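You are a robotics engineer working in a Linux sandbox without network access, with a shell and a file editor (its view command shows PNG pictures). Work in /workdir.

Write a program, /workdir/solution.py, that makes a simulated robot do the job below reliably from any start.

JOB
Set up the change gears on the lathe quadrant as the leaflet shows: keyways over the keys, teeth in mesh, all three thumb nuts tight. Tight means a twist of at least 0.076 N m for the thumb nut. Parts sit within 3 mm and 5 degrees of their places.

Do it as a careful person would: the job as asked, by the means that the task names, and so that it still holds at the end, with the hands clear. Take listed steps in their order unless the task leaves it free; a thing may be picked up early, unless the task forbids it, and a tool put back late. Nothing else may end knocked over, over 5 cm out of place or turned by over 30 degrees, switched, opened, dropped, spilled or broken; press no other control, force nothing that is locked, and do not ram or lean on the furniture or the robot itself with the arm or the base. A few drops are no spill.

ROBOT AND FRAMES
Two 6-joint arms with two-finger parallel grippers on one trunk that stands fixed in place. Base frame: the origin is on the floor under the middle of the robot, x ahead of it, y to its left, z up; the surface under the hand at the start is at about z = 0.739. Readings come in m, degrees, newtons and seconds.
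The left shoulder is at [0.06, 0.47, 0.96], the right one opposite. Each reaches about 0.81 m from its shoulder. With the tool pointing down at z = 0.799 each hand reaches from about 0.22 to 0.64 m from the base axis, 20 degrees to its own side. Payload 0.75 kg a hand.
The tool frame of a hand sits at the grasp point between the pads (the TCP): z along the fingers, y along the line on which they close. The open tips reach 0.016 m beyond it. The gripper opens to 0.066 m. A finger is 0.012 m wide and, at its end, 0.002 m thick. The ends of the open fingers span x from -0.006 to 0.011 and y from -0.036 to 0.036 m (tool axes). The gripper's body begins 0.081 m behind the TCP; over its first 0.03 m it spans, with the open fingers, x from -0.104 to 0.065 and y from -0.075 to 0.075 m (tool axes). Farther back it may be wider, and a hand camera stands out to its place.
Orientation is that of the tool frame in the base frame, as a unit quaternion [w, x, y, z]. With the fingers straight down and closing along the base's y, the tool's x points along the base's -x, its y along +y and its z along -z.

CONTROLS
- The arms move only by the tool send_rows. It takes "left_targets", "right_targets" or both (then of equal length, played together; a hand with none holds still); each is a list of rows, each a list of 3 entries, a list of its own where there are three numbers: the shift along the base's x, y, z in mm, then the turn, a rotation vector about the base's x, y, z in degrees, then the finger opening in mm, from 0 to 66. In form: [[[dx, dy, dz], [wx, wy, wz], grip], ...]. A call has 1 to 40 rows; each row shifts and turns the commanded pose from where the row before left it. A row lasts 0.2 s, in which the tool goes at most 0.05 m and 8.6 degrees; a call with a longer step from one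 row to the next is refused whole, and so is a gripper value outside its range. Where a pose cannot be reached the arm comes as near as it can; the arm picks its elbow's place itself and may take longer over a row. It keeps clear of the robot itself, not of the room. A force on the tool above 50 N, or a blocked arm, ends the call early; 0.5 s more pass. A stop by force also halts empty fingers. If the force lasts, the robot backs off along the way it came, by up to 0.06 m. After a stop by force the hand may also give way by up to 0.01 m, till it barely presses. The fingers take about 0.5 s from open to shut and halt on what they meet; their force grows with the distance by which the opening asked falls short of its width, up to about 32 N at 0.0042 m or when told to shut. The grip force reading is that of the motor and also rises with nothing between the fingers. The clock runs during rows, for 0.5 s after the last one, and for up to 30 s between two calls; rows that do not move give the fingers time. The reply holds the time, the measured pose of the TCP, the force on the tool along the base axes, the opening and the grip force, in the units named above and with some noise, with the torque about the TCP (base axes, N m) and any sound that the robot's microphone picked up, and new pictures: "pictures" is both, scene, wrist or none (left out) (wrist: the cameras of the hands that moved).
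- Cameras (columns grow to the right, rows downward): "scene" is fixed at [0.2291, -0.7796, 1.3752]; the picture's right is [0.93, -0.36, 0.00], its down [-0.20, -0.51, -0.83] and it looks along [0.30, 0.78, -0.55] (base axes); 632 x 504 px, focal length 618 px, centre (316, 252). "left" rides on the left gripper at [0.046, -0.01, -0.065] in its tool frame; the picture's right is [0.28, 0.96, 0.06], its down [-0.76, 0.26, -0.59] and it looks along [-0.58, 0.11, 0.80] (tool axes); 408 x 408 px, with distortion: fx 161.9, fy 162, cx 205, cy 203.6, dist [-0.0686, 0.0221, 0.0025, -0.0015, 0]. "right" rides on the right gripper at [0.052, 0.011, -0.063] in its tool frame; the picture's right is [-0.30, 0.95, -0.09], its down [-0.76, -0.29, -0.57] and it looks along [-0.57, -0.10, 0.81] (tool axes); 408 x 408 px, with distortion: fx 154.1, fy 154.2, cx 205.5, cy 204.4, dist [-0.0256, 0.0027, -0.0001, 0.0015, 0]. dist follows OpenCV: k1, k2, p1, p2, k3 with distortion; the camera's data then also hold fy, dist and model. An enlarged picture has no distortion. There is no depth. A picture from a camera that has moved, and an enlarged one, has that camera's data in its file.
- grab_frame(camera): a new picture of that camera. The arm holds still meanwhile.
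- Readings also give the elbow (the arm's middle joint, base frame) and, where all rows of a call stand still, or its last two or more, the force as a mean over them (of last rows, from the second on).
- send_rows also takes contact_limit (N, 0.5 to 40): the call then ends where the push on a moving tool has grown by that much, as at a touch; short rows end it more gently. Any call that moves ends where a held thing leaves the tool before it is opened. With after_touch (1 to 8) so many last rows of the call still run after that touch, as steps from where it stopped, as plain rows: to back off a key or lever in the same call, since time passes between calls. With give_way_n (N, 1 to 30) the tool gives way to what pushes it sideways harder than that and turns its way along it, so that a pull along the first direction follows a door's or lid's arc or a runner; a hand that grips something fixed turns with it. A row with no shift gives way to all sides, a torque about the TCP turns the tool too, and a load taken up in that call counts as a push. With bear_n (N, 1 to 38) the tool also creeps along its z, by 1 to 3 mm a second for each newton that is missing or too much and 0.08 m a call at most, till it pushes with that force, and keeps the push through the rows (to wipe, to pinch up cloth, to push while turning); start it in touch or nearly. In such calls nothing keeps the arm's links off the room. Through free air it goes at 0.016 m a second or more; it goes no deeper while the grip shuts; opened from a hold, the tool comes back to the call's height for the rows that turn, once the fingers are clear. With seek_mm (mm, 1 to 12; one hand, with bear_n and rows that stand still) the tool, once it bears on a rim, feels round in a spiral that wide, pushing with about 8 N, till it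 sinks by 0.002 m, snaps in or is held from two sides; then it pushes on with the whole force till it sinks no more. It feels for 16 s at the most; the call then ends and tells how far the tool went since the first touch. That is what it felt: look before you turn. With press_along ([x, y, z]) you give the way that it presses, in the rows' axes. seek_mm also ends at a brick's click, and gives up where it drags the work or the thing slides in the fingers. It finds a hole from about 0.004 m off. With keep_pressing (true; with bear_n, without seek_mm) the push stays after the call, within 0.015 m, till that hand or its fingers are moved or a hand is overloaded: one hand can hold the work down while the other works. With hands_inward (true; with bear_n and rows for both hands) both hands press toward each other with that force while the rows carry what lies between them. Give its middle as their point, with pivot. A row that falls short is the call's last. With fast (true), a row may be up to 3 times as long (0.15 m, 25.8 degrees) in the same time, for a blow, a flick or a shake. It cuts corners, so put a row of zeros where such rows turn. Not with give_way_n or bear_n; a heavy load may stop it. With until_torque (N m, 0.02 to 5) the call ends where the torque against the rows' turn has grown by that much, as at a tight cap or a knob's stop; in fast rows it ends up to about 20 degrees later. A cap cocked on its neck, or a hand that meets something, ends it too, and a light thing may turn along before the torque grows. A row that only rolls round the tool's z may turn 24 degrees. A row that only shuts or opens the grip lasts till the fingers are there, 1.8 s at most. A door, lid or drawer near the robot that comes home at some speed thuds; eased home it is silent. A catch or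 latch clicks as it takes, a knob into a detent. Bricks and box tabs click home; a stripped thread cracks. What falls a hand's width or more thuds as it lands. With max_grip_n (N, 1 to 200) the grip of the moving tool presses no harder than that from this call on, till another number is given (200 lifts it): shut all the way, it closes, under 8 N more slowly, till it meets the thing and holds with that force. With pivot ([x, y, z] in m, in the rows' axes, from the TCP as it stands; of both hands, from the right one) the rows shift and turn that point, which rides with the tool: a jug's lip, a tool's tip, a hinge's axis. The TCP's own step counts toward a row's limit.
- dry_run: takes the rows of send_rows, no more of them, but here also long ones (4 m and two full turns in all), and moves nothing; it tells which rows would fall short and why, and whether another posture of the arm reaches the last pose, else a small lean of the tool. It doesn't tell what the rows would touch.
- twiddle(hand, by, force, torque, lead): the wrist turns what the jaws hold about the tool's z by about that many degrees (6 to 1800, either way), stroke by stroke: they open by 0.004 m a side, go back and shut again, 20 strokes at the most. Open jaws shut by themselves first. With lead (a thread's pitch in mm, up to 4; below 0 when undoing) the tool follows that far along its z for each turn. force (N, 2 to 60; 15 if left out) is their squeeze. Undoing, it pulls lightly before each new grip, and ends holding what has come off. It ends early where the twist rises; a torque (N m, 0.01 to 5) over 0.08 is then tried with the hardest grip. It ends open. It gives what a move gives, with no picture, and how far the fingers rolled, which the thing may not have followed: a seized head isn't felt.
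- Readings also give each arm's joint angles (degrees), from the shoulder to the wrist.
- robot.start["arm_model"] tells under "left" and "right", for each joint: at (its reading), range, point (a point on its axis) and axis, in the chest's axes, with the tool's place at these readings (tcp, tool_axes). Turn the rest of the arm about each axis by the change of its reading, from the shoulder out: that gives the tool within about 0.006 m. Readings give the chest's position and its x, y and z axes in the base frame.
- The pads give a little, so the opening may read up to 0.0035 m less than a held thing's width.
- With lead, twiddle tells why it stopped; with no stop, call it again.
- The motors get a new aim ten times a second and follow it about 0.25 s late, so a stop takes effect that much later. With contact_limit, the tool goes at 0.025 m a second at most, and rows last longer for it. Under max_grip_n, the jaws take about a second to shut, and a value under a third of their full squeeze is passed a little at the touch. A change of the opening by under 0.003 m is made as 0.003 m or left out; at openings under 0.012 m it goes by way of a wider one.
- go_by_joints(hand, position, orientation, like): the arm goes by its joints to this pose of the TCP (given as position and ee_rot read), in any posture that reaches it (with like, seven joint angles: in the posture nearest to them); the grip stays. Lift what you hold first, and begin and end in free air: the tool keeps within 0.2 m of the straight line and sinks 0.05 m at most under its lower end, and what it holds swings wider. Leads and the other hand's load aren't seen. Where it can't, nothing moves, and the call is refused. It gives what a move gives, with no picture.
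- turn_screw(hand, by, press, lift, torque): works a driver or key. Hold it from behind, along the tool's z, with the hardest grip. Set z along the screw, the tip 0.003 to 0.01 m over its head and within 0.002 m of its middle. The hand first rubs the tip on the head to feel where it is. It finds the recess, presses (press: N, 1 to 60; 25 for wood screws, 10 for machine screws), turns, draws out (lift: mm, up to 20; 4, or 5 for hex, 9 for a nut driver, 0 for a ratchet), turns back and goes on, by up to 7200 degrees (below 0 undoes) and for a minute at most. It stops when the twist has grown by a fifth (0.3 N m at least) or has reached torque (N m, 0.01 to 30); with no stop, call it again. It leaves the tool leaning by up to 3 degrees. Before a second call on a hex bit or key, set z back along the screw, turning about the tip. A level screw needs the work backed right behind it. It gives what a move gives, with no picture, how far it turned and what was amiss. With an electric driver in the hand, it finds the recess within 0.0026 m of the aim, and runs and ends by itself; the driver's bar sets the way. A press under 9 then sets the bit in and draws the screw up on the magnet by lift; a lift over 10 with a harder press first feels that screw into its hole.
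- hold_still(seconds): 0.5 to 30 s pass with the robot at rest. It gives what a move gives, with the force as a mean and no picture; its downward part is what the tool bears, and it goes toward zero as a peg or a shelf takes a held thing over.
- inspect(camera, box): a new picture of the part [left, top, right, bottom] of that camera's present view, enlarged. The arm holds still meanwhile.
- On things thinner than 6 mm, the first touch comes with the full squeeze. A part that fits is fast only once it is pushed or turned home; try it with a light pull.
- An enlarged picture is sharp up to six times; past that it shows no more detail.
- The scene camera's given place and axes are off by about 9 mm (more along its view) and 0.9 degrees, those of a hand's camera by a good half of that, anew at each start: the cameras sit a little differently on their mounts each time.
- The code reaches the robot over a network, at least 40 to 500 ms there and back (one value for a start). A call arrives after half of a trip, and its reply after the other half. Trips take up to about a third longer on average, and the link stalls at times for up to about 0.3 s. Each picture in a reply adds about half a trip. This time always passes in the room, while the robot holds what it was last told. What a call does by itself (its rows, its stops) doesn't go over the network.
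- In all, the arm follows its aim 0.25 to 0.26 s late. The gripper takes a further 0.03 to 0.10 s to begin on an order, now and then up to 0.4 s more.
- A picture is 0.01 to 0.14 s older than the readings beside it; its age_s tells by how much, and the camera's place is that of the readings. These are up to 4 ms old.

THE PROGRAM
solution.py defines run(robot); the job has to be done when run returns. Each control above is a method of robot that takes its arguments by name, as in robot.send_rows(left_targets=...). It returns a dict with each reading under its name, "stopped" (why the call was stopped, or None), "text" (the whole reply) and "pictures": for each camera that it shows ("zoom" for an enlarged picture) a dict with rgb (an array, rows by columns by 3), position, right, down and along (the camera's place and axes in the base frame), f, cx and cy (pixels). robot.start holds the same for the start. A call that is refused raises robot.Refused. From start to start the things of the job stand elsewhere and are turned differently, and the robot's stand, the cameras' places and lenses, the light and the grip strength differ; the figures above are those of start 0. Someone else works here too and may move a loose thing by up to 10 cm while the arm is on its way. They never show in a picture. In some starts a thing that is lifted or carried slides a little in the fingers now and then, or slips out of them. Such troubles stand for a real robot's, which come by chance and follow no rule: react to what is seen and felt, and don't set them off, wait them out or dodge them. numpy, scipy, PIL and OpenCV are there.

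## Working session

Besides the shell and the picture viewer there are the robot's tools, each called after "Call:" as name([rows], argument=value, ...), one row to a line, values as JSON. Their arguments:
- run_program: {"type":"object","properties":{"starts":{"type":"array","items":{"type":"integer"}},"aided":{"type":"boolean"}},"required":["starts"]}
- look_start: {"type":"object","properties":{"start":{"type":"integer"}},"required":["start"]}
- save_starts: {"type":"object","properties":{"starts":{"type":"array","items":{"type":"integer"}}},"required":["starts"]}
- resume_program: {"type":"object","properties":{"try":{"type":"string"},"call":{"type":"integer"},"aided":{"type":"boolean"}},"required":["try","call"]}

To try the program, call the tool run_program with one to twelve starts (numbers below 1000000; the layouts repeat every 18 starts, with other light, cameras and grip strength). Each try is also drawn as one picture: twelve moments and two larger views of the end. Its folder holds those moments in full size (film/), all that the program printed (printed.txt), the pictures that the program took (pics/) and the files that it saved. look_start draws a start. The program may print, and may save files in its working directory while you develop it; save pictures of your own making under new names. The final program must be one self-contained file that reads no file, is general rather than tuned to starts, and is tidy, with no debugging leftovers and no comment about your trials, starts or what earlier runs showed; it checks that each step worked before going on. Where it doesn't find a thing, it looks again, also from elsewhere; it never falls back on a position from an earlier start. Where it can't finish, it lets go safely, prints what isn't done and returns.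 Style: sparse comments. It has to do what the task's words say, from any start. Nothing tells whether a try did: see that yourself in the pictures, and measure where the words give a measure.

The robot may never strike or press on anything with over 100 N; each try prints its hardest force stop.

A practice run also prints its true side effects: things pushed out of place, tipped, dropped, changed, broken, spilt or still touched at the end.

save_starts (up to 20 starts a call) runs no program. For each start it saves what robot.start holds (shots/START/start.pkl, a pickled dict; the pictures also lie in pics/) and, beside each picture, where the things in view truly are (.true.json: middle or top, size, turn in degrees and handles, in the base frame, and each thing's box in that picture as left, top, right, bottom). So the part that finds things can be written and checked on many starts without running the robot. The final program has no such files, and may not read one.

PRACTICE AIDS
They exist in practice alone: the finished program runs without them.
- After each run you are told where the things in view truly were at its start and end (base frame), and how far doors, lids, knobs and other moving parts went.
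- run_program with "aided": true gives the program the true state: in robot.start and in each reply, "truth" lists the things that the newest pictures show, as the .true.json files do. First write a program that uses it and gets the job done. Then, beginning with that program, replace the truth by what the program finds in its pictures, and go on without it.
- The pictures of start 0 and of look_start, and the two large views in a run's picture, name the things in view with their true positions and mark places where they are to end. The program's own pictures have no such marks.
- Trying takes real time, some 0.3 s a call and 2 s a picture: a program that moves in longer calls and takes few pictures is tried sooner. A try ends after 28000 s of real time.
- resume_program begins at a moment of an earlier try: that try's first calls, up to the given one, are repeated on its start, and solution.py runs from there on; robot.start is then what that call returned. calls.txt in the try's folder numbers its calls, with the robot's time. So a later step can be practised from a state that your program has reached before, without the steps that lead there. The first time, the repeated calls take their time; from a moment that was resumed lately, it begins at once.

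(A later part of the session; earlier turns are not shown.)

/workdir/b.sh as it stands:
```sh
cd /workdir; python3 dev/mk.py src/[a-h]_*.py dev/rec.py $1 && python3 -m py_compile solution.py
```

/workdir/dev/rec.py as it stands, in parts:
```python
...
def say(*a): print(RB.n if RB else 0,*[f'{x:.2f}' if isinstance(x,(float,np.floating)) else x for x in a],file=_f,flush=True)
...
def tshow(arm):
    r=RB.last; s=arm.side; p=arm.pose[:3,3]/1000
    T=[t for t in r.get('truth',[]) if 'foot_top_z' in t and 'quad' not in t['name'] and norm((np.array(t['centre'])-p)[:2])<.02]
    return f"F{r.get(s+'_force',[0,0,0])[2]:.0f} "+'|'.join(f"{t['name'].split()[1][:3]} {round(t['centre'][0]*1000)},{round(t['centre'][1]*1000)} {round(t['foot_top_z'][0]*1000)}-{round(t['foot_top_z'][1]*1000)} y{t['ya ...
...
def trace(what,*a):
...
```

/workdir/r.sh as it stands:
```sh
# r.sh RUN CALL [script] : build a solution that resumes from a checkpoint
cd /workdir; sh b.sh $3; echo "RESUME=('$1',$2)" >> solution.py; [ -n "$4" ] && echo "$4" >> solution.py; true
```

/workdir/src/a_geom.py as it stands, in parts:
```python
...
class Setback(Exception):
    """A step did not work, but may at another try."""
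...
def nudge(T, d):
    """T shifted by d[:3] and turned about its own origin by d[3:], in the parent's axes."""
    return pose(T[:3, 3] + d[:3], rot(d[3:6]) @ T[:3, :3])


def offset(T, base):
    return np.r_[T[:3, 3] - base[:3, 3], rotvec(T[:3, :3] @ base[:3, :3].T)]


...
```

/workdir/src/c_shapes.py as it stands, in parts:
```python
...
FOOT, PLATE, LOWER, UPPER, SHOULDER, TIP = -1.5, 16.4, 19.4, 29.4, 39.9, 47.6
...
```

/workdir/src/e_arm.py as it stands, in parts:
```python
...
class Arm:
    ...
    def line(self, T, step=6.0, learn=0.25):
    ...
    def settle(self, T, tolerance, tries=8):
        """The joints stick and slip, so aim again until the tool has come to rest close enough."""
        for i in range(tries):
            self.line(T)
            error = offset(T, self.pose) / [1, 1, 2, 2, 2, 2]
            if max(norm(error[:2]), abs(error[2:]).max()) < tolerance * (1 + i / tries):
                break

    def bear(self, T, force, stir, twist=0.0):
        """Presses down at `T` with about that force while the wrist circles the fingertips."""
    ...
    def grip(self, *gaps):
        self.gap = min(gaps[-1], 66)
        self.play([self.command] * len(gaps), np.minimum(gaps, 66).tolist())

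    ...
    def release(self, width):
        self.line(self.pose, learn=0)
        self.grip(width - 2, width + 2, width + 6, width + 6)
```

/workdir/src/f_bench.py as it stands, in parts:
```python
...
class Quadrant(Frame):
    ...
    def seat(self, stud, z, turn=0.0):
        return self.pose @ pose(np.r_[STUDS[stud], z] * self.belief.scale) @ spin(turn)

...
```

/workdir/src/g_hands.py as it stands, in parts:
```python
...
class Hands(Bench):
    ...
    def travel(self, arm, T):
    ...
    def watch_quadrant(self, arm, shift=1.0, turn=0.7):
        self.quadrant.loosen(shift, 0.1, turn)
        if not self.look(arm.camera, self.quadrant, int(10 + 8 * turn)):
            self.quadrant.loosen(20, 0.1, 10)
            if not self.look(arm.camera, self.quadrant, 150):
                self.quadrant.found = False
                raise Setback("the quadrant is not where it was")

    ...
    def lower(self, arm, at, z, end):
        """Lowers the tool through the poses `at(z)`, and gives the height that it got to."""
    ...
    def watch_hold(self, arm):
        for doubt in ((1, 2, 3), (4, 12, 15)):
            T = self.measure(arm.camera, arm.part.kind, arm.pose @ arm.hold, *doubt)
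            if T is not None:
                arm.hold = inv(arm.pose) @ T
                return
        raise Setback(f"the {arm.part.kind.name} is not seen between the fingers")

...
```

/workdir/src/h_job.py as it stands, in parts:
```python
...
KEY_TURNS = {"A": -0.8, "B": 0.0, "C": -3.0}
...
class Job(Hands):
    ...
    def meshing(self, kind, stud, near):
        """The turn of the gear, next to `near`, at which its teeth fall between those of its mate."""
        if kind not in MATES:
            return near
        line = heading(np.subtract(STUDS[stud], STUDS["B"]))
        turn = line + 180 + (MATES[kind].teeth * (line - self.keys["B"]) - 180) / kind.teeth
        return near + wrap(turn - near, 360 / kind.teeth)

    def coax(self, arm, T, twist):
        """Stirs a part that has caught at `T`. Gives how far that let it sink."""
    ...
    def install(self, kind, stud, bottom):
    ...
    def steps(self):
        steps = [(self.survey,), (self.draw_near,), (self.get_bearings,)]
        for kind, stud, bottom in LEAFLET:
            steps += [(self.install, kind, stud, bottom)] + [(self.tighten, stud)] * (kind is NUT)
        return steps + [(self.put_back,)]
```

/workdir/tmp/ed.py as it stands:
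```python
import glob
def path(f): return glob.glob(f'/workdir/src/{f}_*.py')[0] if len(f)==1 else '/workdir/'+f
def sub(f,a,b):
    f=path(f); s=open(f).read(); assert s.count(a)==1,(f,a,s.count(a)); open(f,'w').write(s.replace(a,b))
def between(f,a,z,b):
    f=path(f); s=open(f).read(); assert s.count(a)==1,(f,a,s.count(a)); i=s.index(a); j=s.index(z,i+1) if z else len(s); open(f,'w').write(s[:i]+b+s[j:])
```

Call:
resume_program(try="028_start2", call=307, aided=true)

```text
start 2: the program ran to its end; ended at 593 s after 33 calls; force stops 0; side effects: gears wheel is still touched; picture: runs/031_start2/film.png
truly, at the start (base frame, m): lathe quadrant middle [0.555, 0.04, 0.764], turned -82.0 degrees; keyed bush middle [0.48, 0.45, 0.762], turned -2.0 degrees; keyed bush middle [0.608, 0.499, 0.751], turned -20.0 degrees; keyed bush middle [0.444, 0.3, 0.762], turned -52.0 degrees; small steel gear middle [0.615, 0.409, 0.762], turned 41.0 degrees; large iron gear middle [0.649, -0.223, 0.762], turned -72.0 degrees; small brass gear middle [0.624, -0.134, 0.762], turned -156.0 degrees; large fibre gear middle [0.606, 0.317, 0.762], turned -90.0 degrees; gear spacer middle [0.537, 0.37, 0.762], turned 175.0 degrees; gear spacer middle [0.565, -0.198, 0.762], turned -164.0 degrees; thumb nut middle [0.468, -0.148, 0.757], turned -142.0 degrees; thumb nut middle [0.635, -0.343, 0.746], turned -58.0 degrees; thumb nut middle [0.503, -0.287, 0.757], turned -172.0 degrees
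truly, at the end (base frame, m): lathe quadrant middle [0.298, -0.034, 0.764], turned -86.0 degrees; keyed bush middle [0.31, 0.001, 0.77], turned -85.0 degrees; keyed bush middle [0.29, -0.044, 0.77], turned -88.0 degrees; keyed bush middle [0.29, 0.045, 0.77], turned -86.0 degrees; small steel gear middle [0.615, 0.409, 0.762], turned 41.0 degrees; large iron gear middle [0.31, 0.001, 0.782], turned -86.0 degrees; small brass gear middle [0.62, -0.136, 0.762], turned -157.0 degrees; large fibre gear middle [0.606, 0.317, 0.762], turned -90.0 degrees; gear spacer middle [0.537, 0.37, 0.762], turned 175.0 degrees; gear spacer middle [0.56, -0.199, 0.762], turned -165.0 degrees; thumb nut middle [0.463, -0.147, 0.757], turned -143.0 degrees; thumb nut middle [0.635, -0.343, 0.746], turned -58.0 degrees; thumb nut middle [0.496, -0.287, 0.757], turned -173.0 degrees; gear parts board middle [0.569, -0.197, 0.75], turned -75.0 degrees; gear parts board middle [0.546, 0.369, 0.75], turned -95.0 degrees
truly, parts that move: brown postal box left front ear turns from 90 (shut) to 0 (open) degrees: 0 at the start, 0 to 0 on the way, 0 at the end
```

Call:
resume_program(try="028_start2", call=307, aided=true)

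```text
start 2: the program ran to its end; ended at 634 s after 29 calls; force stops 0; side effects: gears wheel is still touched; picture: runs/032_start2/film.png
truly, at the start (base frame, m): lathe quadrant middle [0.555, 0.04, 0.764], turned -82.0 degrees; keyed bush middle [0.48, 0.45, 0.762], turned -2.0 degrees; keyed bush middle [0.608, 0.499, 0.751], turned -20.0 degrees; keyed bush middle [0.444, 0.3, 0.762], turned -52.0 degrees; small steel gear middle [0.615, 0.409, 0.762], turned 41.0 degrees; large iron gear middle [0.649, -0.223, 0.762], turned -72.0 degrees; small brass gear middle [0.624, -0.134, 0.762], turned -156.0 degrees; large fibre gear middle [0.606, 0.317, 0.762], turned -90.0 degrees; gear spacer middle [0.537, 0.37, 0.762], turned 175.0 degrees; gear spacer middle [0.565, -0.198, 0.762], turned -164.0 degrees; thumb nut middle [0.468, -0.148, 0.757], turned -142.0 degrees; thumb nut middle [0.635, -0.343, 0.746], turned -58.0 degrees; thumb nut middle [0.503, -0.287, 0.757], turned -172.0 degrees
truly, at the end (base frame, m): lathe quadrant middle [0.295, -0.034, 0.764], turned -86.0 degrees; keyed bush middle [0.307, 0.001, 0.77], turned -85.0 degrees; keyed bush middle [0.288, -0.044, 0.77], turned -88.0 degrees; keyed bush middle [0.287, 0.046, 0.77], turned -86.0 degrees; small steel gear middle [0.615, 0.409, 0.762], turned 41.0 degrees; large iron gear middle [0.307, 0.001, 0.771], turned -86.0 degrees; small brass gear middle [0.62, -0.136, 0.762], turned -157.0 degrees; large fibre gear middle [0.606, 0.317, 0.762], turned -90.0 degrees; gear spacer middle [0.537, 0.37, 0.762], turned 175.0 degrees; gear spacer middle [0.56, -0.199, 0.762], turned -165.0 degrees; thumb nut middle [0.463, -0.147, 0.757], turned -143.0 degrees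; thumb nut middle [0.635, -0.343, 0.746], turned -58.0 degrees; thumb nut middle [0.496, -0.287, 0.757], turned -173.0 degrees; gear parts board middle [0.569, -0.197, 0.75], turned -75.0 degrees; gear parts board middle [0.546, 0.369, 0.75], turned -95.0 degrees
truly, parts that move: brown postal box left front ear turns from 90 (shut) to 0 (open) degrees: 0 at the start, 0 to 0 on the way, 0 at the end
```

```bash
cd /workdir && for r in 030 031 032; do tmp/o ${r}_start2 'above|bear|rel|up|CRASH|Err' 30 | sed 's/bus [0-9,-]* //'; echo; done
```

```text
320 above 0 [-0. -0.3 0.9 0. 0.2 -0.1] F0 758-782 y-86 t0|iro 310,1 783-794 y-86 t1
321 bear 2 0.70 0 0 41.11 [0.6 0.2 0.2 0.2 -0.1 0.1] F1 758-782 y-86 t0|iro 311,1 783-794 y-86 t1 [-0.04 -0.04 -0.02]
322 bear 3 0.70 0 0 39.49 [0.2 -0.6 -1.7 0.1 0.1 0. ] F2 758-782 y-87 t0|iro 310,1 781-792 y-86 t0 [0.11 0.05 0.08]
323 bear 5 0 0 0 39.41 [0.4 -0.5 -0.1 0. -0. -0.1] F7 758-782 y-87 t0|iro 310,1 781-792 y-86 t0 [0.09 0.09 0.09]
325 rel F-1 758-782 y-87 t0|iro 310,1 781-792 y-86 t0
327 up F-2 758-782 y-87 t0|iro 310,1 781-792 y-86 t0
331 bear 2 0 0 0 49.54 [1.4 1.2 3.3 0.2 -0.3 -0.1] F2 758-782 y-87 t0|iro 310,1 781-792 y-86 t0 [-0.06 0.05 -0.09]
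332 bear 4 0 0 0 46.71 [0.1 -0.8 -3. -0.3 0.2 0. ] F2 758-782 y-87 t0|iro 310,1 781-792 y-86 t0 [-0.03 0.07 -0.09]
333 bear 6 0 0 0 44.62 [-0.4 -1.2 -2.2 -0.4 0.2 0.1] F6 758-782 y-87 t0|iro 310,0 779-791 y-86 t1 [-0.03 0.04 0.03]
334 bear 9 0 0 0 42.69 [-0.5 -1.4 -2. -0.2 0.1 0.1] F11 758-782 y-87 t0|iro 310,0 777-789 y-86 t1 [-0.17 0.02 0.07]
335 bear 12 0 0 0 41.61 [-0.2 -1. -1.1 -0. 0.1 0.1] F17 758-782 y-87 t0|iro 310,0 776-788 y-86 t1 [-0.2 0.08 -0.06]
336 bear 15 0 0 0 39.60 [-0.6 -1.5 -2.1 -0. 0.1 0. ] F15 758-782 y-87 t0|iro 310,0 774-786 y-85 t1 [0.11 -0.12 0.08]
337 bear 18 0 0 0 38.82 [-0.6 -1.7 -0.8 0.1 0. 0.1] F21 758-782 y-87 t0|iro 310,0 773-785 y-85 t1 [-0.19 0.07 -0.08]
338 bear 22 0 0 0 37.50 [-0.6 -1.7 -1.4 0. -0. 0.1] F23 758-782 y-87 t0|iro 310,0 772-784 y-85 t1 [-0.12 0.04 -0.08]
339 bear 26 0 0 0 34.43 [-0.7 -1.8 -3.2 0. -0. 0.4] F22 758-782 y-87 t0|iro 310,0 769-781 y-84 t1 [-0.2 0.01 -0.03]
340 bear 30 0 0 0 27.65 [-1.2 -3.2 -7.1 -0.2 0.1 0.2] F24 758-782 y-87 t0|iro 309,-1 762-773 y-83 t1 [-0.01 -0.12 0.06]
341 bear 34 0 0 0 25.83 [-1.2 -2.9 -1.9 -0.2 0.1 0.3] F33 758-782 y-87 t0|iro 309,-1 760-772 y-83 t1 [-0.15 0.16 0.14]
342 relax [-1.1 -2.1 1.2 -0. 0.1 0.1] F0 758-782 y-87 t0|iro 309,-1 761-772 y-84 t0

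319 above 1 [0. -0.1 1.3 -0.1 0. 0.2] F-1 758-782 y-86 t0|iro 310,1 784-795 y-86 t0
320 bear 2 0.70 0 0 41.28 [0.9 0.2 0.4 0.2 -0.3 0.2] F1 758-782 y-86 t0|iro 311,1 783-794 y-86 t1 [-0.05 0.07 0.04]
321 bear 3 0.70 0 0 39.49 [0. -0.5 -1.9 -0.1 0. 0.1] F1 758-782 y-88 t0|iro 310,1 781-792 y-86 t0 [0.01 -0.03 0.03]
322 bear 5 0 0 0 37.65 [-0.4 -0.8 -1.9 0. 0.1 -0.1] F6 758-782 y-88 t0|iro 310,0 779-790 y-86 t0 [0.13 -0.08 0.03]
323 bear 8 0 0 0 37.08 [-0.4 -0.9 -0.6 0. 0.1 0.1] F10 758-782 y-88 t0|iro 310,0 778-789 y-86 t0 [-0.18 -0.02 -0.01]
324 bear 8 0 0 -1 36.88 [-0.3 -1. -0.2 0. 0. -0.9] F10 758-782 y-88 t0|iro 310,0 778-789 y-87 t0 [-0.11 0.1 0.12]
325 bear 8 0 0 -2 35.83 [-0.4 -0.8 -1.1 0.1 -0.1 -1.4] F11 758-782 y-88 t0|iro 310,0 777-788 y-87 t0 [-0.15 0. 0.13]
326 bear 8 0 0 -3 35.46 [-0.5 -0.7 -0.4 -0. -0.1 -2.7] F10 758-782 y-89 t0|iro 310,0 777-788 y-89 t0 [0.17 -0.02 0.06]
327 bear 8 0 0 -4 35.25 [-0.3 -0.7 -0.2 0. 0. -3.3] F13 758-782 y-89 t0|iro 310,0 777-788 y-89 t0 [-0.2 0.03 0.16]
328 bear 8 0 0 -2 35.25 [-0.2 -0.7 -0. 0.1 -0.1 -2.3] F10 758-782 y-88 t0|iro 310,0 777-788 y-88 t0 [0.02 0.05 -0.11]
329 bear 8 0 0 0 35.25 [-0.2 -0.7 -0. 0.1 -0. -0.6] F10 758-782 y-86 t0|iro 310,0 777-788 y-86 t0 [0.05 0.08 -0.15]
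330 bear 8 0 0 1 35.23 [-0.4 -0.3 -0. 0.2 -0.1 0.9] F11 758-782 y-85 t0|iro 310,1 777-788 y-85 t0 [-0.2 0.02 -0.07]
331 bear 8 0 0 2 35.23 [-0.3 -0.3 0. 0.2 -0.1 1.3] F11 758-782 y-85 t0|iro 310,1 777-788 y-84 t0 [-0.01 0.08 -0.12]
332 bear 8 0 0 3 35.25 [-0.2 -0.5 0. 0.1 -0.1 2.4] F10 758-782 y-84 t0|iro 310,1 777-788 y-83 t0 [0.06 -0.01 -0.1 ]
333 bear 8 0 0 4 35.25 [-0.2 -0.4 -0. 0.2 -0.2 3.3] F11 758-782 y-83 t0|iro 310,1 777-788 y-82 t0 [0.03 0.05 -0.12]
334 bear 8 0 0 2 35.17 [-0.2 -0.6 -0.1 -0.1 -0. 2.6] F14 758-782 y-83 t0|iro 310,0 777-787 y-83 t0 [-0.27 0.05 0.08]
335 bear 8 0 0 0 34.87 [-0.3 -0.5 -0.3 0.1 -0.1 0.5] F11 758-782 y-84 t0|iro 310,1 776-787 y-85 t0 [0.01 -0.21 0.16]
336 bear 8 0 0 -2 34.77 [-0.1 -0.5 -0.1 0.1 -0.2 -1.4] F13 758-782 y-86 t0|iro 310,1 776-787 y-87 t0 [-0.31 -0.01 0.15]
337 bear 8 0 0 -4 34.79 [-0.2 -0.6 0. -0. -0.2 -3.7] F10 758-782 y-89 t0|iro 310,0 776-787 y-89 t0 [-0.15 0.15 0.1 ]
338 bear 8 0 0 -2 34.76 [-0.3 -0.3 -0. 0.2 -0.1 -2.3] F12 758-782 y-87 t0|iro 310,1 776-787 y-88 t1 [-0.23 0. -0.09]
339 bear 8 0 0 0 34.77 [-0.2 -0.3 0. 0.1 -0.1 -0.3] F11 758-782 y-85 t0|iro 310,1 776-787 y-86 t0 [0.04 0.03 -0.14]
340 relax [-0.4 -0.2 0.1 0.2 -0.1 0.1] F2 758-782 y-85 t0|iro 310,1 776-787 y-86 t1

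320 above 2 [0.5 -0.3 1.4 0.1 -0.2 -0.1] F0 758-782 y-86 t0|iro 311,1 784-795 y-86 t0
321 bear 2 0.70 0 0 41.02 [0.2 -0.3 0.1 0.1 0.1 -0.1] F0 758-782 y-86 t0|iro 310,1 782-793 y-86 t0 [-0.1 0.02 0.04]
322 bear 3 0.70 0 0 38.86 [-0.4 -1.2 -2.3 -0.2 0.2 -0.1] F0 758-782 y-86 t0|iro 310,0 780-791 y-86 t0 [0.09 -0.03 0.05]
323 bear 5 0 0 0 38.07 [-0.3 -0.7 -0.8 -0. 0.1 -0.1] F6 758-782 y-86 t0|iro 310,1 779-791 y-86 t0 [-0.14 0.05 0.03]
324 bear 8 1.00 0 0 35.33 [-1.3 -2.7 -2.9 -0.4 0.4 -0.1] F10 758-782 y-86 t0|iro 309,-2 777-788 y-86 t0 [-0.07 0.11 -0.02]
325 bear 8 1.00 0 0 33.99 [-1.1 -1.9 -1.4 -0.3 0.2 0.1] F11 758-782 y-86 t0|iro 309,-1 775-786 y-86 t0 [-0.2 0.1 0.02]
326 bear 8 1.00 0 0 33.30 [-0.8 -1.6 -0.7 -0.2 0.1 0.1] F11 758-782 y-87 t0|iro 309,-1 774-785 y-86 t0 [-0.16 0.21 -0.01]
327 bear 8 1.00 0 0 32.91 [-0.8 -1.5 -0.4 -0.2 0.2 0.1] F12 758-782 y-87 t0|iro 309,0 774-785 y-86 t0 [-0.07 -0.08 0.05]
328 bear 8 1.00 0 0 32.35 [-0.7 -1.5 -0.6 -0.2 -0. 0.1] F12 758-782 y-87 t0|iro 309,0 774-784 y-86 t0 [0.02 -0.09 0.09]
329 bear 8 1.00 0 0 31.78 [-0.5 -1.5 -0.6 -0.3 0.1 0.1] F13 758-782 y-87 t0|iro 309,0 773-784 y-86 t0 [0.02 -0.07 0.05]
330 bear 8 1.00 0 0 31.30 [-0.6 -1.2 -0.5 -0.2 -0. -0. ] F10 758-782 y-87 t0|iro 309,0 772-783 y-86 t0 [0.04 -0.03 0.03]
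331 bear 8 1.00 0 0 30.83 [-0.6 -1. -0.5 -0.3 -0.1 0.1] F12 758-782 y-87 t0|iro 309,0 772-783 y-86 t0 [0.01 -0.09 0.04]
332 bear 8 2.00 0 0 29.32 [-1.5 -0.7 -1.6 -0.5 -0. 0.2] F11 758-782 y-87 t0|iro 308,0 770-782 y-86 t1 [-0.02 -0.06 0.05]
333 bear 8 2.00 0 0 27.76 [-2. 0.3 -1.6 -0.3 -0.2 0.1] F10 758-782 y-86 t0|iro 308,2 767-781 y-86 t2 [-0.07 0.05 -0.04]
334 bear 8 2.00 0 0 26.25 [-1.7 -0.4 -1.6 -0.4 -0.1 0.2] F11 758-782 y-86 t0|iro 309,1 766-780 y-86 t2 [-0.03 -0.02 0.04]
335 bear 8 2.00 0 0 24.70 [-2.7 -0.4 -1.6 -0.4 0.1 0.2] F10 758-782 y-85 t0|iro 307,1 764-778 y-86 t3 [0.09 -0.16 -0.01]
336 relax [-2.8 -0.4 0.1 -0.4 0.1 0.2] F0 758-782 y-85 t0|iro 307,1 764-778 y-86 t3
```

```bash
cd /workdir
cd tmp && python3 - <<'E'
from ed import *
between('h','    def thread(self','    def install(self','''    def press_home(self, arm, at, z, bottom):
        """Pushes a tight part down its bush, hard only once it has entered. Gives the height that it got to."""
        force, stalls, lead = 4, 0, np.zeros(6)
        for _ in range(40):
            depth = max(SHOULDER - z, 0)
            stir = (0.7 + 0.2 * stalls) * (depth < 2)
            arm.bear(nudge(at(z - min(depth, 2)), lead), force, stir, 1.5 * stalls)
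            error = offset(arm.pose, at(z))
            z, limit = z + error[2] / self.belief.scale, min(7 + 5 * depth, 40)
            trace("press", force, stalls, z, error.round(1), tshow(arm))
            stalls = stalls + 1 if error[2] > -0.3 and (force >= limit or z < bottom + 1.5) else 0
            if stalls > (1 if z < bottom + 1.5 else 3) or z < bottom - 2.5:
                break
            force = min(force + 3 * (error[2] > -2), limit)
            lead[:2] = np.clip(lead - 0.4 * error, -3, 3)[:2]
        arm.bear(at(z), 2, 0)
        return z

    def thread(self, arm, stud, bottom):
        """Lowers the held part over its stud. Where it stays caught, lifts it, looks and aims anew."""
        kind = arm.part.kind
        entry = self.meshing(kind, stud, self.keys[stud]) if bottom == UPPER else self.keys[stud]
        final = self.meshing(kind, stud, KEY_TURNS[stud]) if bottom == LOWER else entry

        def at(z):
            return self.quadrant.seat(stud, z, np.interp(z, [UPPER + 3, SHOULDER - 4], [final, entry])) @ inv(arm.hold)

        z = TIP + 12
        self.travel(arm, at(z))
        for attempt in range(8):
            self.watch_hold(arm)
            self.watch_quadrant(arm)
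            z = min(z, TIP + 3)
            arm.settle(at(z), 0.6, 4)
            trace("ledge", z, offset(arm.pose, at(z)).round(1))
            sunk = True
            while sunk:
                z = self.lower(arm, at, z, bottom - 3)
                trace("thread", kind.name, stud, attempt, z, bottom)
                if z < bottom + 1.3:
                    return
                if bottom in (LOWER, UPPER) and z < SHOULDER + 4:
                    z = self.press_home(arm, at, z, bottom)
                    if z < SHOULDER - 3:
                        return
                    break
                sunk = self.coax(arm, at(z), min(attempt, 4))
                z -= sunk
            z += 4
            arm.line(at(z), learn=0)
        raise Setback(f"the {kind.name} does not go over stud {stud}")

''')
E
cd .. && sh r.sh 028_start6 271 ""
```

```text
(no output)
```

Call:
resume_program(try="028_start6", call=271, aided=true)

```text
start 6: the program ran to its end; ended at 512 s after 110 calls; force stops 0; side effects: none; picture: runs/033_start6/film.png
truly, at the start (base frame, m): lathe quadrant middle [0.596, -0.023, 0.772], turned -73.0 degrees; keyed bush middle [0.604, 0.424, 0.76], turned 38.0 degrees; keyed bush middle [0.541, 0.129, 0.76], turned -5.0 degrees; keyed bush middle [0.437, 0.231, 0.773], turned -34.0 degrees; small steel gear middle [0.59, 0.332, 0.775], turned 154.0 degrees; large iron gear middle [0.588, 0.229, 0.775], turned 136.0 degrees; small brass gear middle [0.617, -0.223, 0.775], turned -58.0 degrees; large fibre gear middle [0.646, -0.322, 0.775], turned -107.0 degrees; gear spacer middle [0.507, 0.282, 0.775], turned 1.0 degrees; gear spacer middle [0.553, -0.296, 0.775], turned -163.0 degrees; thumb nut middle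 [0.444, -0.256, 0.768], turned 163.0 degrees; thumb nut middle [0.471, -0.422, 0.768], turned 45.0 degrees; thumb nut middle [0.538, -0.223, 0.768], turned -117.0 degrees; gear parts board middle [0.562, -0.293, 0.762], turned -73.0 degrees
truly, at the end (base frame, m): lathe quadrant middle [0.304, -0.034, 0.772], turned -89.0 degrees; keyed bush middle [0.297, -0.042, 0.777], turned -91.0 degrees; keyed bush middle [0.316, -0.003, 0.777], turned -87.0 degrees; keyed bush middle [0.3, 0.037, 0.777], turned -90.0 degrees; small steel gear middle [0.59, 0.332, 0.775], turned 154.0 degrees; large iron gear middle [0.316, -0.003, 0.784], turned -88.0 degrees; small brass gear middle [0.617, -0.223, 0.775], turned -58.0 degrees; large fibre gear middle [0.646, -0.322, 0.775], turned -107.0 degrees; gear spacer middle [0.506, 0.283, 0.775], turned 1.0 degrees; gear spacer middle [0.553, -0.296, 0.775], turned -163.0 degrees; thumb nut middle [0.444, -0.256, 0.768], turned 163.0 degrees; thumb nut middle [0.538, -0.223, 0.768], turned -117.0 degrees; gear parts board middle [0.516, 0.282, 0.762], turned -91.0 degrees; gear parts board middle [0.562, -0.293, 0.762], turned -73.0 degrees
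truly, parts that move: brown postal box left back ear turns from 90 (shut) to 0 (open) degrees: 0 at the start, 0 to 0 on the way, 0 at the end; brown postal box left side turns from 90 (shut) to 0 (open) degrees: 0 at the start, 0 to 0 on the way, 0 at the end
```

```bash
cd /workdir && tmp/o 033_start6 'CK|press|VERI|SETB|CRASH|Err|TEXT|TIGHT|time|thread' 130 | sed 's/bus [0-9,-]* //' | cut -c1-170
```

```text
271 CK 6 install iron gear B 19.4
292 CK thread
305 thread iron gear B 0 40.81 19.40
306 press 4 0 38.16 [-0.3 0.5 -2.5 -0.2 0.2 0. ] F2 766-788 y-85 t0|iro 315,-2 785-795 y-85 t1
307 press 4 0 34.52 [-0.6 0.8 -3.4 -0. 0.1 -0.1] F6 766-788 y-85 t0|iro 315,-2 782-792 y-86 t1
308 press 4 0 34.53 [-0.5 0.7 0. 0.1 0.3 -1.1] F6 766-788 y-87 t0|iro 315,-2 782-792 y-88 t1
309 press 7 0 34.41 [-0.5 0.6 -0.1 0. 0.4 -1.1] F14 766-788 y-87 t0|iro 315,-2 782-792 y-88 t1
310 press 10 0 34.38 [-0.5 0.6 -0. -0.2 0.2 -1.1] F16 766-788 y-87 t0|iro 315,-2 782-792 y-88 t1
311 press 13 0 34.27 [-0.5 0.7 -0.1 -0.3 0.2 -1.1] F18 766-788 y-87 t0|iro 315,-2 782-792 y-88 t1
312 press 16 0 34.15 [-0.5 0.6 -0.1 -0.4 0.3 -0.9] F20 766-788 y-87 t0|iro 315,-2 782-792 y-88 t1
313 press 19 0 31.46 [-0.3 0.4 -2.5 -0.4 0.7 -0.7] F21 766-788 y-87 t0|iro 315,-2 782-791 y-88 t0
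314 press 19 0 30.27 [-0.2 0.3 -1.1 -0.4 0.8 0.6] F22 766-788 y-87 t0|iro 315,-2 782-791 y-88 t0
315 press 22 0 25.64 [-0.4 0.3 -4.3 -0.4 0.8 0.6] F22 766-788 y-87 t0|iro 315,-2 780-791 y-88 t1
316 press 22 0 21.89 [-0.4 0.5 -3.5 -0.3 0.7 0.6] F23 766-788 y-88 t0|iro 315,-2 780-791 y-89 t1
317 press 22 0 13.10 [-0.3 1.6 -8.1 0.1 0.8 0.7] F20 766-788 y-88 t0|iro 315,-2 778-791 y-88 t3
324 VERIFY iron gear B None
324 SETBACK the iron gear does not sit on stud B
327 SETBACK a iron gear is not where it was
350 CK thread
362 thread iron gear B 0 36.94 19.40
363 press 4 0 34.65 [0.3 0.4 -2.1 0.2 -0.2 -0.9] F3 771-793 y-86 t2|iro 316,-2 784-794 y-87 t1
364 press 4 0 33.46 [0.1 0.7 -1.1 0.3 -0.2 -1.4] F4 770-793 y-88 t2|iro 316,-2 783-793 y-88 t1
365 press 7 0 29.46 [-0.4 -0.8 -3.7 0.2 -0.1 -0.6] F7 766-789 y-88 t1|iro 316,-3 779-790 y-88 t1
366 press 7 0 29.46 [-0.3 -0.9 0. 0.2 -0.1 0.1] F9 766-789 y-88 t1|iro 316,-3 779-790 y-88 t1
367 press 10 0 29.35 [-0.3 -0.8 -0.1 0.2 -0.1 0.1] F13 766-788 y-88 t1|iro 316,-3 779-790 y-88 t1
368 press 13 0 29.24 [-0. -0.8 -0.1 0.1 0. 0.1] F17 766-788 y-88 t0|iro 316,-3 779-790 y-88 t1
369 press 16 0 29.24 [-0. -0.8 -0. 0.1 0. 0.1] F19 766-788 y-88 t0|iro 316,-3 779-790 y-88 t1
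370 press 19 0 29.13 [-0. -0.8 -0.1 0.1 0. 0.1] F21 766-788 y-88 t0|iro 316,-3 779-790 y-88 t1
371 press 22 0 26.20 [-0. -1.1 -2.7 -0. 0.1 0.1] F22 766-788 y-88 t0|iro 316,-3 779-790 y-88 t1
372 press 22 0 23.28 [-0.3 -1. -2.7 -0. 0.1 0.1] F23 766-788 y-88 t0|iro 316,-3 779-790 y-88 t1
373 press 22 0 20.68 [-0. -1.2 -2.4 -0.1 0.2 0.1] F23 766-788 y-88 t0|iro 316,-3 779-790 y-88 t1
374 press 22 0 13.96 [-1.2 -2.1 -6.2 -0.5 0.6 -0.1] F21 766-788 y-88 t0|iro 316,-3 778-791 y-88 t4
381 VERIFY iron gear B None
381 SETBACK the iron gear does not sit on stud B
381 CRASH recent call last):
 trace("SETBACK", setback)
381 time 207.11
```

```bash
cd /workdir && cat > dev/s2.py <<'E'
#---
def SCRIPT(job):
    V=int(os.path.basename(os.getcwd())[:3])-34
    _,kind,stud,bottom=job.steps()[STEP]; arm=[a for a in job.arms if a.part][0]
    at=lambda z,a=0: job.quadrant.seat(stud,z,job.keys[stud]+a)@inv(arm.hold)
    job.travel(arm,at(TIP+12)); job.watch_hold(arm); job.watch_quadrant(arm)
    z=TIP+3; arm.settle(at(z),.6,4); z=job.lower(arm,at,z,bottom)
    say('above',V,z,offset(arm.pose,at(z)).round(1),tshow(arm))
    def B(f,st=0,tw=0,a=0):
        nonlocal z
        arm.bear(at(z,a),f,st,tw); e=offset(arm.pose,at(z)); z+=e[2]/job.belief.scale; say('bear',f,st,tw,a,z,e.round(1),tshow(arm),np.round(arm.moment,2))
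    B(4,.7)
    if V==0:
        for i in range(10): B(5,.7)
    if V==1:
        for f in (4,6,8,10,13,16,19): B(f)
    arm.bear(at(z),1,0); say('relax',offset(arm.pose,at(z)).round(1),tshow(arm))
    arm.release(arm.opening+1); say('rel',tshow(arm))
    z+=13; arm.line(at(z),3); arm.grip(50,40,30,22,22); say('up',tshow(arm)); arm.settle(at(z-3),.6,3); z-=6
    for f in (4,8,12,16,20,24,28,32,36,40): B(f)
    arm.bear(at(z),0,0); say('relax',offset(arm.pose,at(z)).round(1),tshow(arm))
E
sh r.sh 028_start6 289 dev/s2.py
```

```text
(no output)
```

Call:
resume_program(try="028_start6", call=289, aided=true)

```text
start 6: the program ran to its end; ended at 488 s after 41 calls; force stops 0; side effects: none; picture: runs/034_start6/film.png
truly, at the start (base frame, m): lathe quadrant middle [0.596, -0.023, 0.772], turned -73.0 degrees; keyed bush middle [0.604, 0.424, 0.76], turned 38.0 degrees; keyed bush middle [0.541, 0.129, 0.76], turned -5.0 degrees; keyed bush middle [0.437, 0.231, 0.773], turned -34.0 degrees; small steel gear middle [0.59, 0.332, 0.775], turned 154.0 degrees; large iron gear middle [0.588, 0.229, 0.775], turned 136.0 degrees; small brass gear middle [0.617, -0.223, 0.775], turned -58.0 degrees; large fibre gear middle [0.646, -0.322, 0.775], turned -107.0 degrees; gear spacer middle [0.507, 0.282, 0.775], turned 1.0 degrees; gear spacer middle [0.553, -0.296, 0.775], turned -163.0 degrees; thumb nut middle [0.444, -0.256, 0.768], turned 163.0 degrees; thumb nut middle [0.471, -0.422, 0.768], turned 45.0 degrees; thumb nut middle [0.538, -0.223, 0.768], turned -117.0 degrees; gear parts board middle [0.562, -0.293, 0.762], turned -73.0 degrees
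truly, at the end (base frame, m): lathe quadrant middle [0.303, -0.032, 0.772], turned -88.0 degrees; keyed bush middle [0.296, -0.04, 0.777], turned -90.0 degrees; keyed bush middle [0.315, -0.001, 0.777], turned -87.0 degrees; keyed bush middle [0.298, 0.039, 0.777], turned -89.0 degrees; small steel gear middle [0.59, 0.332, 0.775], turned 154.0 degrees; large iron gear middle [0.315, -0.001, 0.774], turned -85.0 degrees; small brass gear middle [0.617, -0.223, 0.775], turned -58.0 degrees; large fibre gear middle [0.646, -0.322, 0.775], turned -107.0 degrees; gear spacer middle [0.506, 0.283, 0.775], turned 1.0 degrees; gear spacer middle [0.553, -0.296, 0.775], turned -163.0 degrees; thumb nut middle [0.444, -0.256, 0.768], turned 163.0 degrees; thumb nut middle [0.471, -0.422, 0.768], turned 45.0 degrees; thumb nut middle [0.538, -0.223, 0.768], turned -117.0 degrees; gear parts board middle [0.517, 0.282, 0.762], turned -91.0 degrees; gear parts board middle [0.562, -0.293, 0.762], turned -73.0 degrees; brown postal box left front ear middle [0.268, -0.764, 0.751], turned to 0.0 degrees (shut 90.0, open 0.0)
truly, parts that move: brown postal box left front ear turns from 90 (shut) to 0 (open) degrees: 0 at the start, 0 to 0 on the way, 0 at the end
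```

Call:
resume_program(try="028_start6", call=289, aided=true)

```text
start 6: the program ran to its end; ended at 444 s after 38 calls; force stops 0; side effects: none; picture: runs/035_start6/film.png
truly, at the start (base frame, m): lathe quadrant middle [0.596, -0.023, 0.772], turned -73.0 degrees; keyed bush middle [0.604, 0.424, 0.76], turned 38.0 degrees; keyed bush middle [0.541, 0.129, 0.76], turned -5.0 degrees; keyed bush middle [0.437, 0.231, 0.773], turned -34.0 degrees; small steel gear middle [0.59, 0.332, 0.775], turned 154.0 degrees; large iron gear middle [0.588, 0.229, 0.775], turned 136.0 degrees; small brass gear middle [0.617, -0.223, 0.775], turned -58.0 degrees; large fibre gear middle [0.646, -0.322, 0.775], turned -107.0 degrees; gear spacer middle [0.507, 0.282, 0.775], turned 1.0 degrees; gear spacer middle [0.553, -0.296, 0.775], turned -163.0 degrees; thumb nut middle [0.444, -0.256, 0.768], turned 163.0 degrees; thumb nut middle [0.471, -0.422, 0.768], turned 45.0 degrees; thumb nut middle [0.538, -0.223, 0.768], turned -117.0 degrees; gear parts board middle [0.562, -0.293, 0.762], turned -73.0 degrees
truly, at the end (base frame, m): lathe quadrant middle [0.303, -0.033, 0.772], turned -88.0 degrees; keyed bush middle [0.297, -0.041, 0.777], turned -90.0 degrees; keyed bush middle [0.315, -0.002, 0.777], turned -86.0 degrees; keyed bush middle [0.299, 0.038, 0.777], turned -89.0 degrees; small steel gear middle [0.59, 0.332, 0.775], turned 154.0 degrees; large iron gear middle [0.315, -0.002, 0.774], turned -85.0 degrees; small brass gear middle [0.617, -0.223, 0.775], turned -58.0 degrees; large fibre gear middle [0.646, -0.322, 0.775], turned -107.0 degrees; gear spacer middle [0.506, 0.283, 0.775], turned 1.0 degrees; gear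 spacer middle [0.553, -0.296, 0.775], turned -163.0 degrees; thumb nut middle [0.444, -0.256, 0.768], turned 163.0 degrees; thumb nut middle [0.471, -0.422, 0.768], turned 45.0 degrees; thumb nut middle [0.538, -0.223, 0.768], turned -117.0 degrees; gear parts board middle [0.517, 0.282, 0.762], turned -91.0 degrees; gear parts board middle [0.562, -0.293, 0.762], turned -73.0 degrees; brown postal box left front ear middle [0.268, -0.764, 0.751], turned to 0.0 degrees (shut 90.0, open 0.0)
truly, parts that move: brown postal box left front ear turns from 90 (shut) to 0 (open) degrees: 0 at the start, 0 to 0 on the way, 0 at the end; brown postal box left side turns from 90 (shut) to 0 (open) degrees: 0 at the start, 0 to 0 on the way, 0 at the end
```

```bash
cd /workdir && for r in 034 035; do tmp/o ${r}_start6 'above|bear|rel|up|CRASH|Err|TEXT' 30 | sed 's/bus [0-9,-]* //'; echo; done
```

```text
300 above 0 41.01 [1.2 -1.3 0.3 -0.6 -0.4 0.3] F3 766-788 y-85 t0|iro 317,-4 788-798 y-85 t1
301 bear 4 0.70 0 0 38.83 [-0.4 0.6 -2. -0.1 0.3 0.1] F3 766-788 y-85 t0|iro 315,-2 786-796 y-85 t0 [-0.06 0.01 -0.08]
302 bear 5 0.70 0 0 37.31 [-0.6 0.7 -1.4 -0.2 0.1 0. ] F6 766-788 y-85 t0|iro 315,-2 785-794 y-85 t0 [0.13 0.13 -0.03]
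303 bear 5 0.70 0 0 37.10 [-0.7 0.8 -0.2 -0.2 0. 0. ] F5 766-788 y-86 t0|iro 315,-2 785-794 y-85 t0 [-0.23 -0.06 -0.02]
304 bear 5 0.70 0 0 36.90 [-0.7 1. -0.2 -0.1 0.1 0. ] F7 766-788 y-86 t0|iro 315,-2 784-794 y-85 t0 [0.18 0.14 -0.02]
305 bear 5 0.70 0 0 36.77 [-0.7 1.1 -0.1 -0.2 0.1 0.1] F8 766-788 y-86 t0|iro 315,-2 784-794 y-85 t0 [0.22 0.15 -0.04]
306 bear 5 0.70 0 0 36.68 [-0.3 0.9 -0.1 -0.1 0.1 0. ] F7 766-788 y-86 t0|iro 315,-2 784-794 y-85 t0 [0.19 0.15 -0.05]
307 bear 5 0.70 0 0 36.58 [-0.7 1. -0.1 0. 0. 0. ] F6 766-788 y-86 t0|iro 315,-2 784-794 y-85 t0 [-0.24 -0.04 -0.05]
308 bear 5 0.70 0 0 36.36 [-0.6 1.2 -0.2 -0.1 0.1 0.3] F7 766-788 y-86 t0|iro 315,-2 784-793 y-85 t0 [0.12 0.13 -0.05]
309 bear 5 0.70 0 0 36.15 [-0.8 1.2 -0.2 0. 0. 0. ] F6 766-788 y-87 t0|iro 315,-2 784-793 y-85 t0 [0.13 0.11 -0.04]
310 bear 5 0.70 0 0 36.04 [-1. 1.5 -0.1 -0. -0.2 0. ] F8 766-788 y-87 t0|iro 315,-2 783-793 y-85 t0 [0.2 0.16 -0.03]
311 bear 5 0.70 0 0 35.93 [-1.1 1.6 -0.1 -0.1 -0.1 0.1] F7 766-788 y-87 t0|iro 315,-1 783-793 y-85 t0 [0.15 0.18 -0.02]
312 relax [-1.1 1.7 0. -0.1 -0.1 0.1] F-0 766-788 y-87 t0|iro 315,-1 783-793 y-85 t0
314 rel F-2 766-788 y-87 t0|iro 315,-2 783-793 y-85 t0
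316 up F-4 766-788 y-87 t0|iro 315,-2 783-793 y-85 t0
320 bear 4 0 0 0 41.64 [-1.6 0.3 -1.2 -0.1 0.1 0.1] F6 766-788 y-87 t1|iro 315,-2 783-793 y-85 t1 [0.13 0.04 0.04]
321 bear 8 0 0 0 40.21 [-2.1 0.3 -1.3 -0.3 0. 0. ] F9 766-788 y-87 t0|iro 315,-1 780-794 y-85 t5 [-0.16 -0.19 0. ]
322 bear 12 0 0 0 40.10 [-2.1 0.3 -0.1 -0.3 0. 0. ] F14 766-788 y-87 t0|iro 315,-1 780-794 y-85 t5 [0.03 -0.03 0. ]
323 bear 16 0 0 0 39.23 [-1.8 0.2 -0.8 -0.4 0.1 0. ] F18 766-788 y-87 t0|iro 315,-1 780-794 y-85 t5 [0.21 -0.06 0.02]
324 bear 20 0 0 0 39.11 [-1.7 0.3 -0.1 -0.6 0.5 0.3] F22 766-788 y-87 t0|iro 315,-1 779-793 y-85 t5 [0.13 -0.18 -0.14]
325 bear 24 0 0 0 37.81 [-1.9 0.4 -1.2 -0.6 0.4 0.3] F23 766-788 y-87 t0|iro 315,-1 778-792 y-85 t5 [0.11 0.03 -0.04]
326 bear 28 0 0 0 35.96 [-1.5 0.6 -1.7 -0.8 0.6 0.5] F26 766-788 y-87 t0|iro 315,-1 777-790 y-85 t4 [-0.13 -0.14 -0.05]
327 bear 32 0 0 0 31.24 [-1.9 0.7 -4.4 -0.7 0.8 0.5] F28 766-788 y-87 t0|iro 315,-1 772-786 y-85 t4 [0.19 -0.1 -0.1 ]
328 bear 36 0 0 0 26.16 [-2.1 0.8 -4.7 -0.8 1. 0.6] F30 766-788 y-87 t0|iro 314,-1 768-782 y-85 t4 [0.14 -0.17 -0.1 ]
329 bear 40 0 0 0 25.61 [-1.8 0.7 -0.5 -0.9 1. 0.6] F40 766-788 y-87 t0|iro 314,-1 767-781 y-85 t4 [0.24 -0.2 -0.13]
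330 relax [-1.1 2.7 1.5 -0.1 0.1 0.2] F1 766-788 y-87 t0|iro 315,-1 768-781 y-85 t3

301 above 1 40.46 [-0.5 -0.8 0.3 0.1 0.1 -0.1] F1 766-788 y-85 t0|iro 315,-4 788-798 y-85 t0
302 bear 4 0.70 0 0 37.43 [-0.3 0.5 -2.8 0. 0.3 0.2] F1 766-788 y-85 t0|iro 315,-2 782-798 y-85 t6 [-0.23 0.01 -0.03]
303 bear 4 0 0 0 37.43 [-0.3 0.5 -0. 0. 0.3 0.2] F4 766-788 y-85 t0|iro 315,-2 782-798 y-85 t6 [0.08 0.13 -0.03]
304 bear 6 0 0 0 36.20 [-0.2 0.6 -1.1 -0.3 0.2 0.2] F7 766-788 y-85 t0|iro 315,-2 781-796 y-85 t6 [-0.13 -0.09 -0.08]
305 bear 8 0 0 0 36.10 [-0.2 0.6 -0.1 -0.3 0.2 0.2] F10 766-788 y-85 t0|iro 315,-2 781-796 y-85 t6 [0.13 0.06 -0.06]
306 bear 10 0 0 0 36.10 [-0.2 0.6 0. -0.3 0.2 0.2] F12 766-788 y-85 t0|iro 315,-2 781-796 y-85 t6 [0.07 0.02 -0.05]
307 bear 13 0 0 0 35.99 [-0.2 0.5 -0.1 -0.3 0.2 0.2] F14 766-788 y-85 t0|iro 315,-2 781-796 y-85 t6 [0.08 0.01 -0.08]
308 bear 16 0 0 0 33.93 [-0.2 0.7 -1.9 -0.5 0.3 0.4] F15 766-788 y-85 t0|iro 315,-2 779-795 y-85 t5 [0.21 -0.08 0. ]
309 bear 19 0 0 0 33.38 [-0.1 0.7 -0.5 -0.5 0.4 0.5] F20 766-788 y-85 t0|iro 315,-2 779-794 y-85 t5 [0.18 -0.09 0. ]
310 relax [-0.2 0.9 0.2 -0.3 0. 0.1] F-1 766-788 y-85 t0|iro 315,-2 779-794 y-85 t5
312 rel F-1 766-788 y-85 t0|iro 315,-2 779-794 y-85 t5
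314 up F-4 766-788 y-85 t0|iro 315,-2 779-794 y-85 t5
317 bear 4 0 0 0 39.70 [-0.3 0.4 -0.6 0.1 0. 0.1] F4 766-788 y-85 t0|iro 315,-2 779-794 y-85 t5 [0.09 0.1 -0.08]
318 bear 8 0 0 0 39.47 [-0.3 0.3 -0.2 -0. -0. 0.1] F12 766-788 y-85 t0|iro 315,-2 779-794 y-85 t5 [0.21 -0.04 0.01]
319 bear 12 0 0 0 39.44 [-0.3 0.3 -0. -0.3 0.2 0.2] F15 766-788 y-85 t0|iro 315,-2 779-794 y-85 t5 [0.24 -0.03 -0.02]
320 bear 16 0 0 0 39.44 [-0.3 0.3 -0. -0.3 0.2 0.2] F18 766-788 y-85 t0|iro 315,-2 779-794 y-85 t5 [0.26 -0.11 -0.05]
321 bear 20 0 0 0 38.12 [-0.2 0.5 -1.2 -0.6 0.3 0.2] F22 766-788 y-85 t0|iro 315,-2 778-793 y-85 t5 [0.29 -0.11 0.02]
322 bear 24 0 0 0 37.35 [-0.1 0.3 -0.7 -0.7 0.6 0.5] F23 766-788 y-85 t0|iro 315,-2 778-792 y-85 t4 [0.19 -0.1 -0.05]
323 bear 28 0 0 0 36.14 [-0.2 0.6 -1.1 -0.9 0.7 0.7] F28 766-788 y-85 t0|iro 315,-2 777-790 y-85 t4 [0.29 -0.08 0. ]
324 bear 32 0 0 0 33.24 [-0.7 0.8 -2.7 -0.9 0.8 0.8] F28 766-788 y-85 t0|iro 315,-2 774-787 y-85 t4 [0.17 -0.1 -0.13]
325 bear 36 0 0 0 26.67 [-0.7 0.9 -6.1 -0.9 0.8 0.9] F29 766-788 y-85 t0|iro 315,-2 768-781 y-85 t4 [0.11 -0.07 -0.1 ]
326 bear 40 0 0 0 25.68 [-0.6 0.7 -0.9 -1.1 1. 1.1] F40 766-788 y-85 t0|iro 315,-2 768-780 y-84 t3 [0.31 -0.16 -0.01]
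327 relax [-0.1 2.6 2.3 -0.1 0.1 0.4] F1 766-788 y-86 t0|iro 315,-2 768-780 y-85 t2
```

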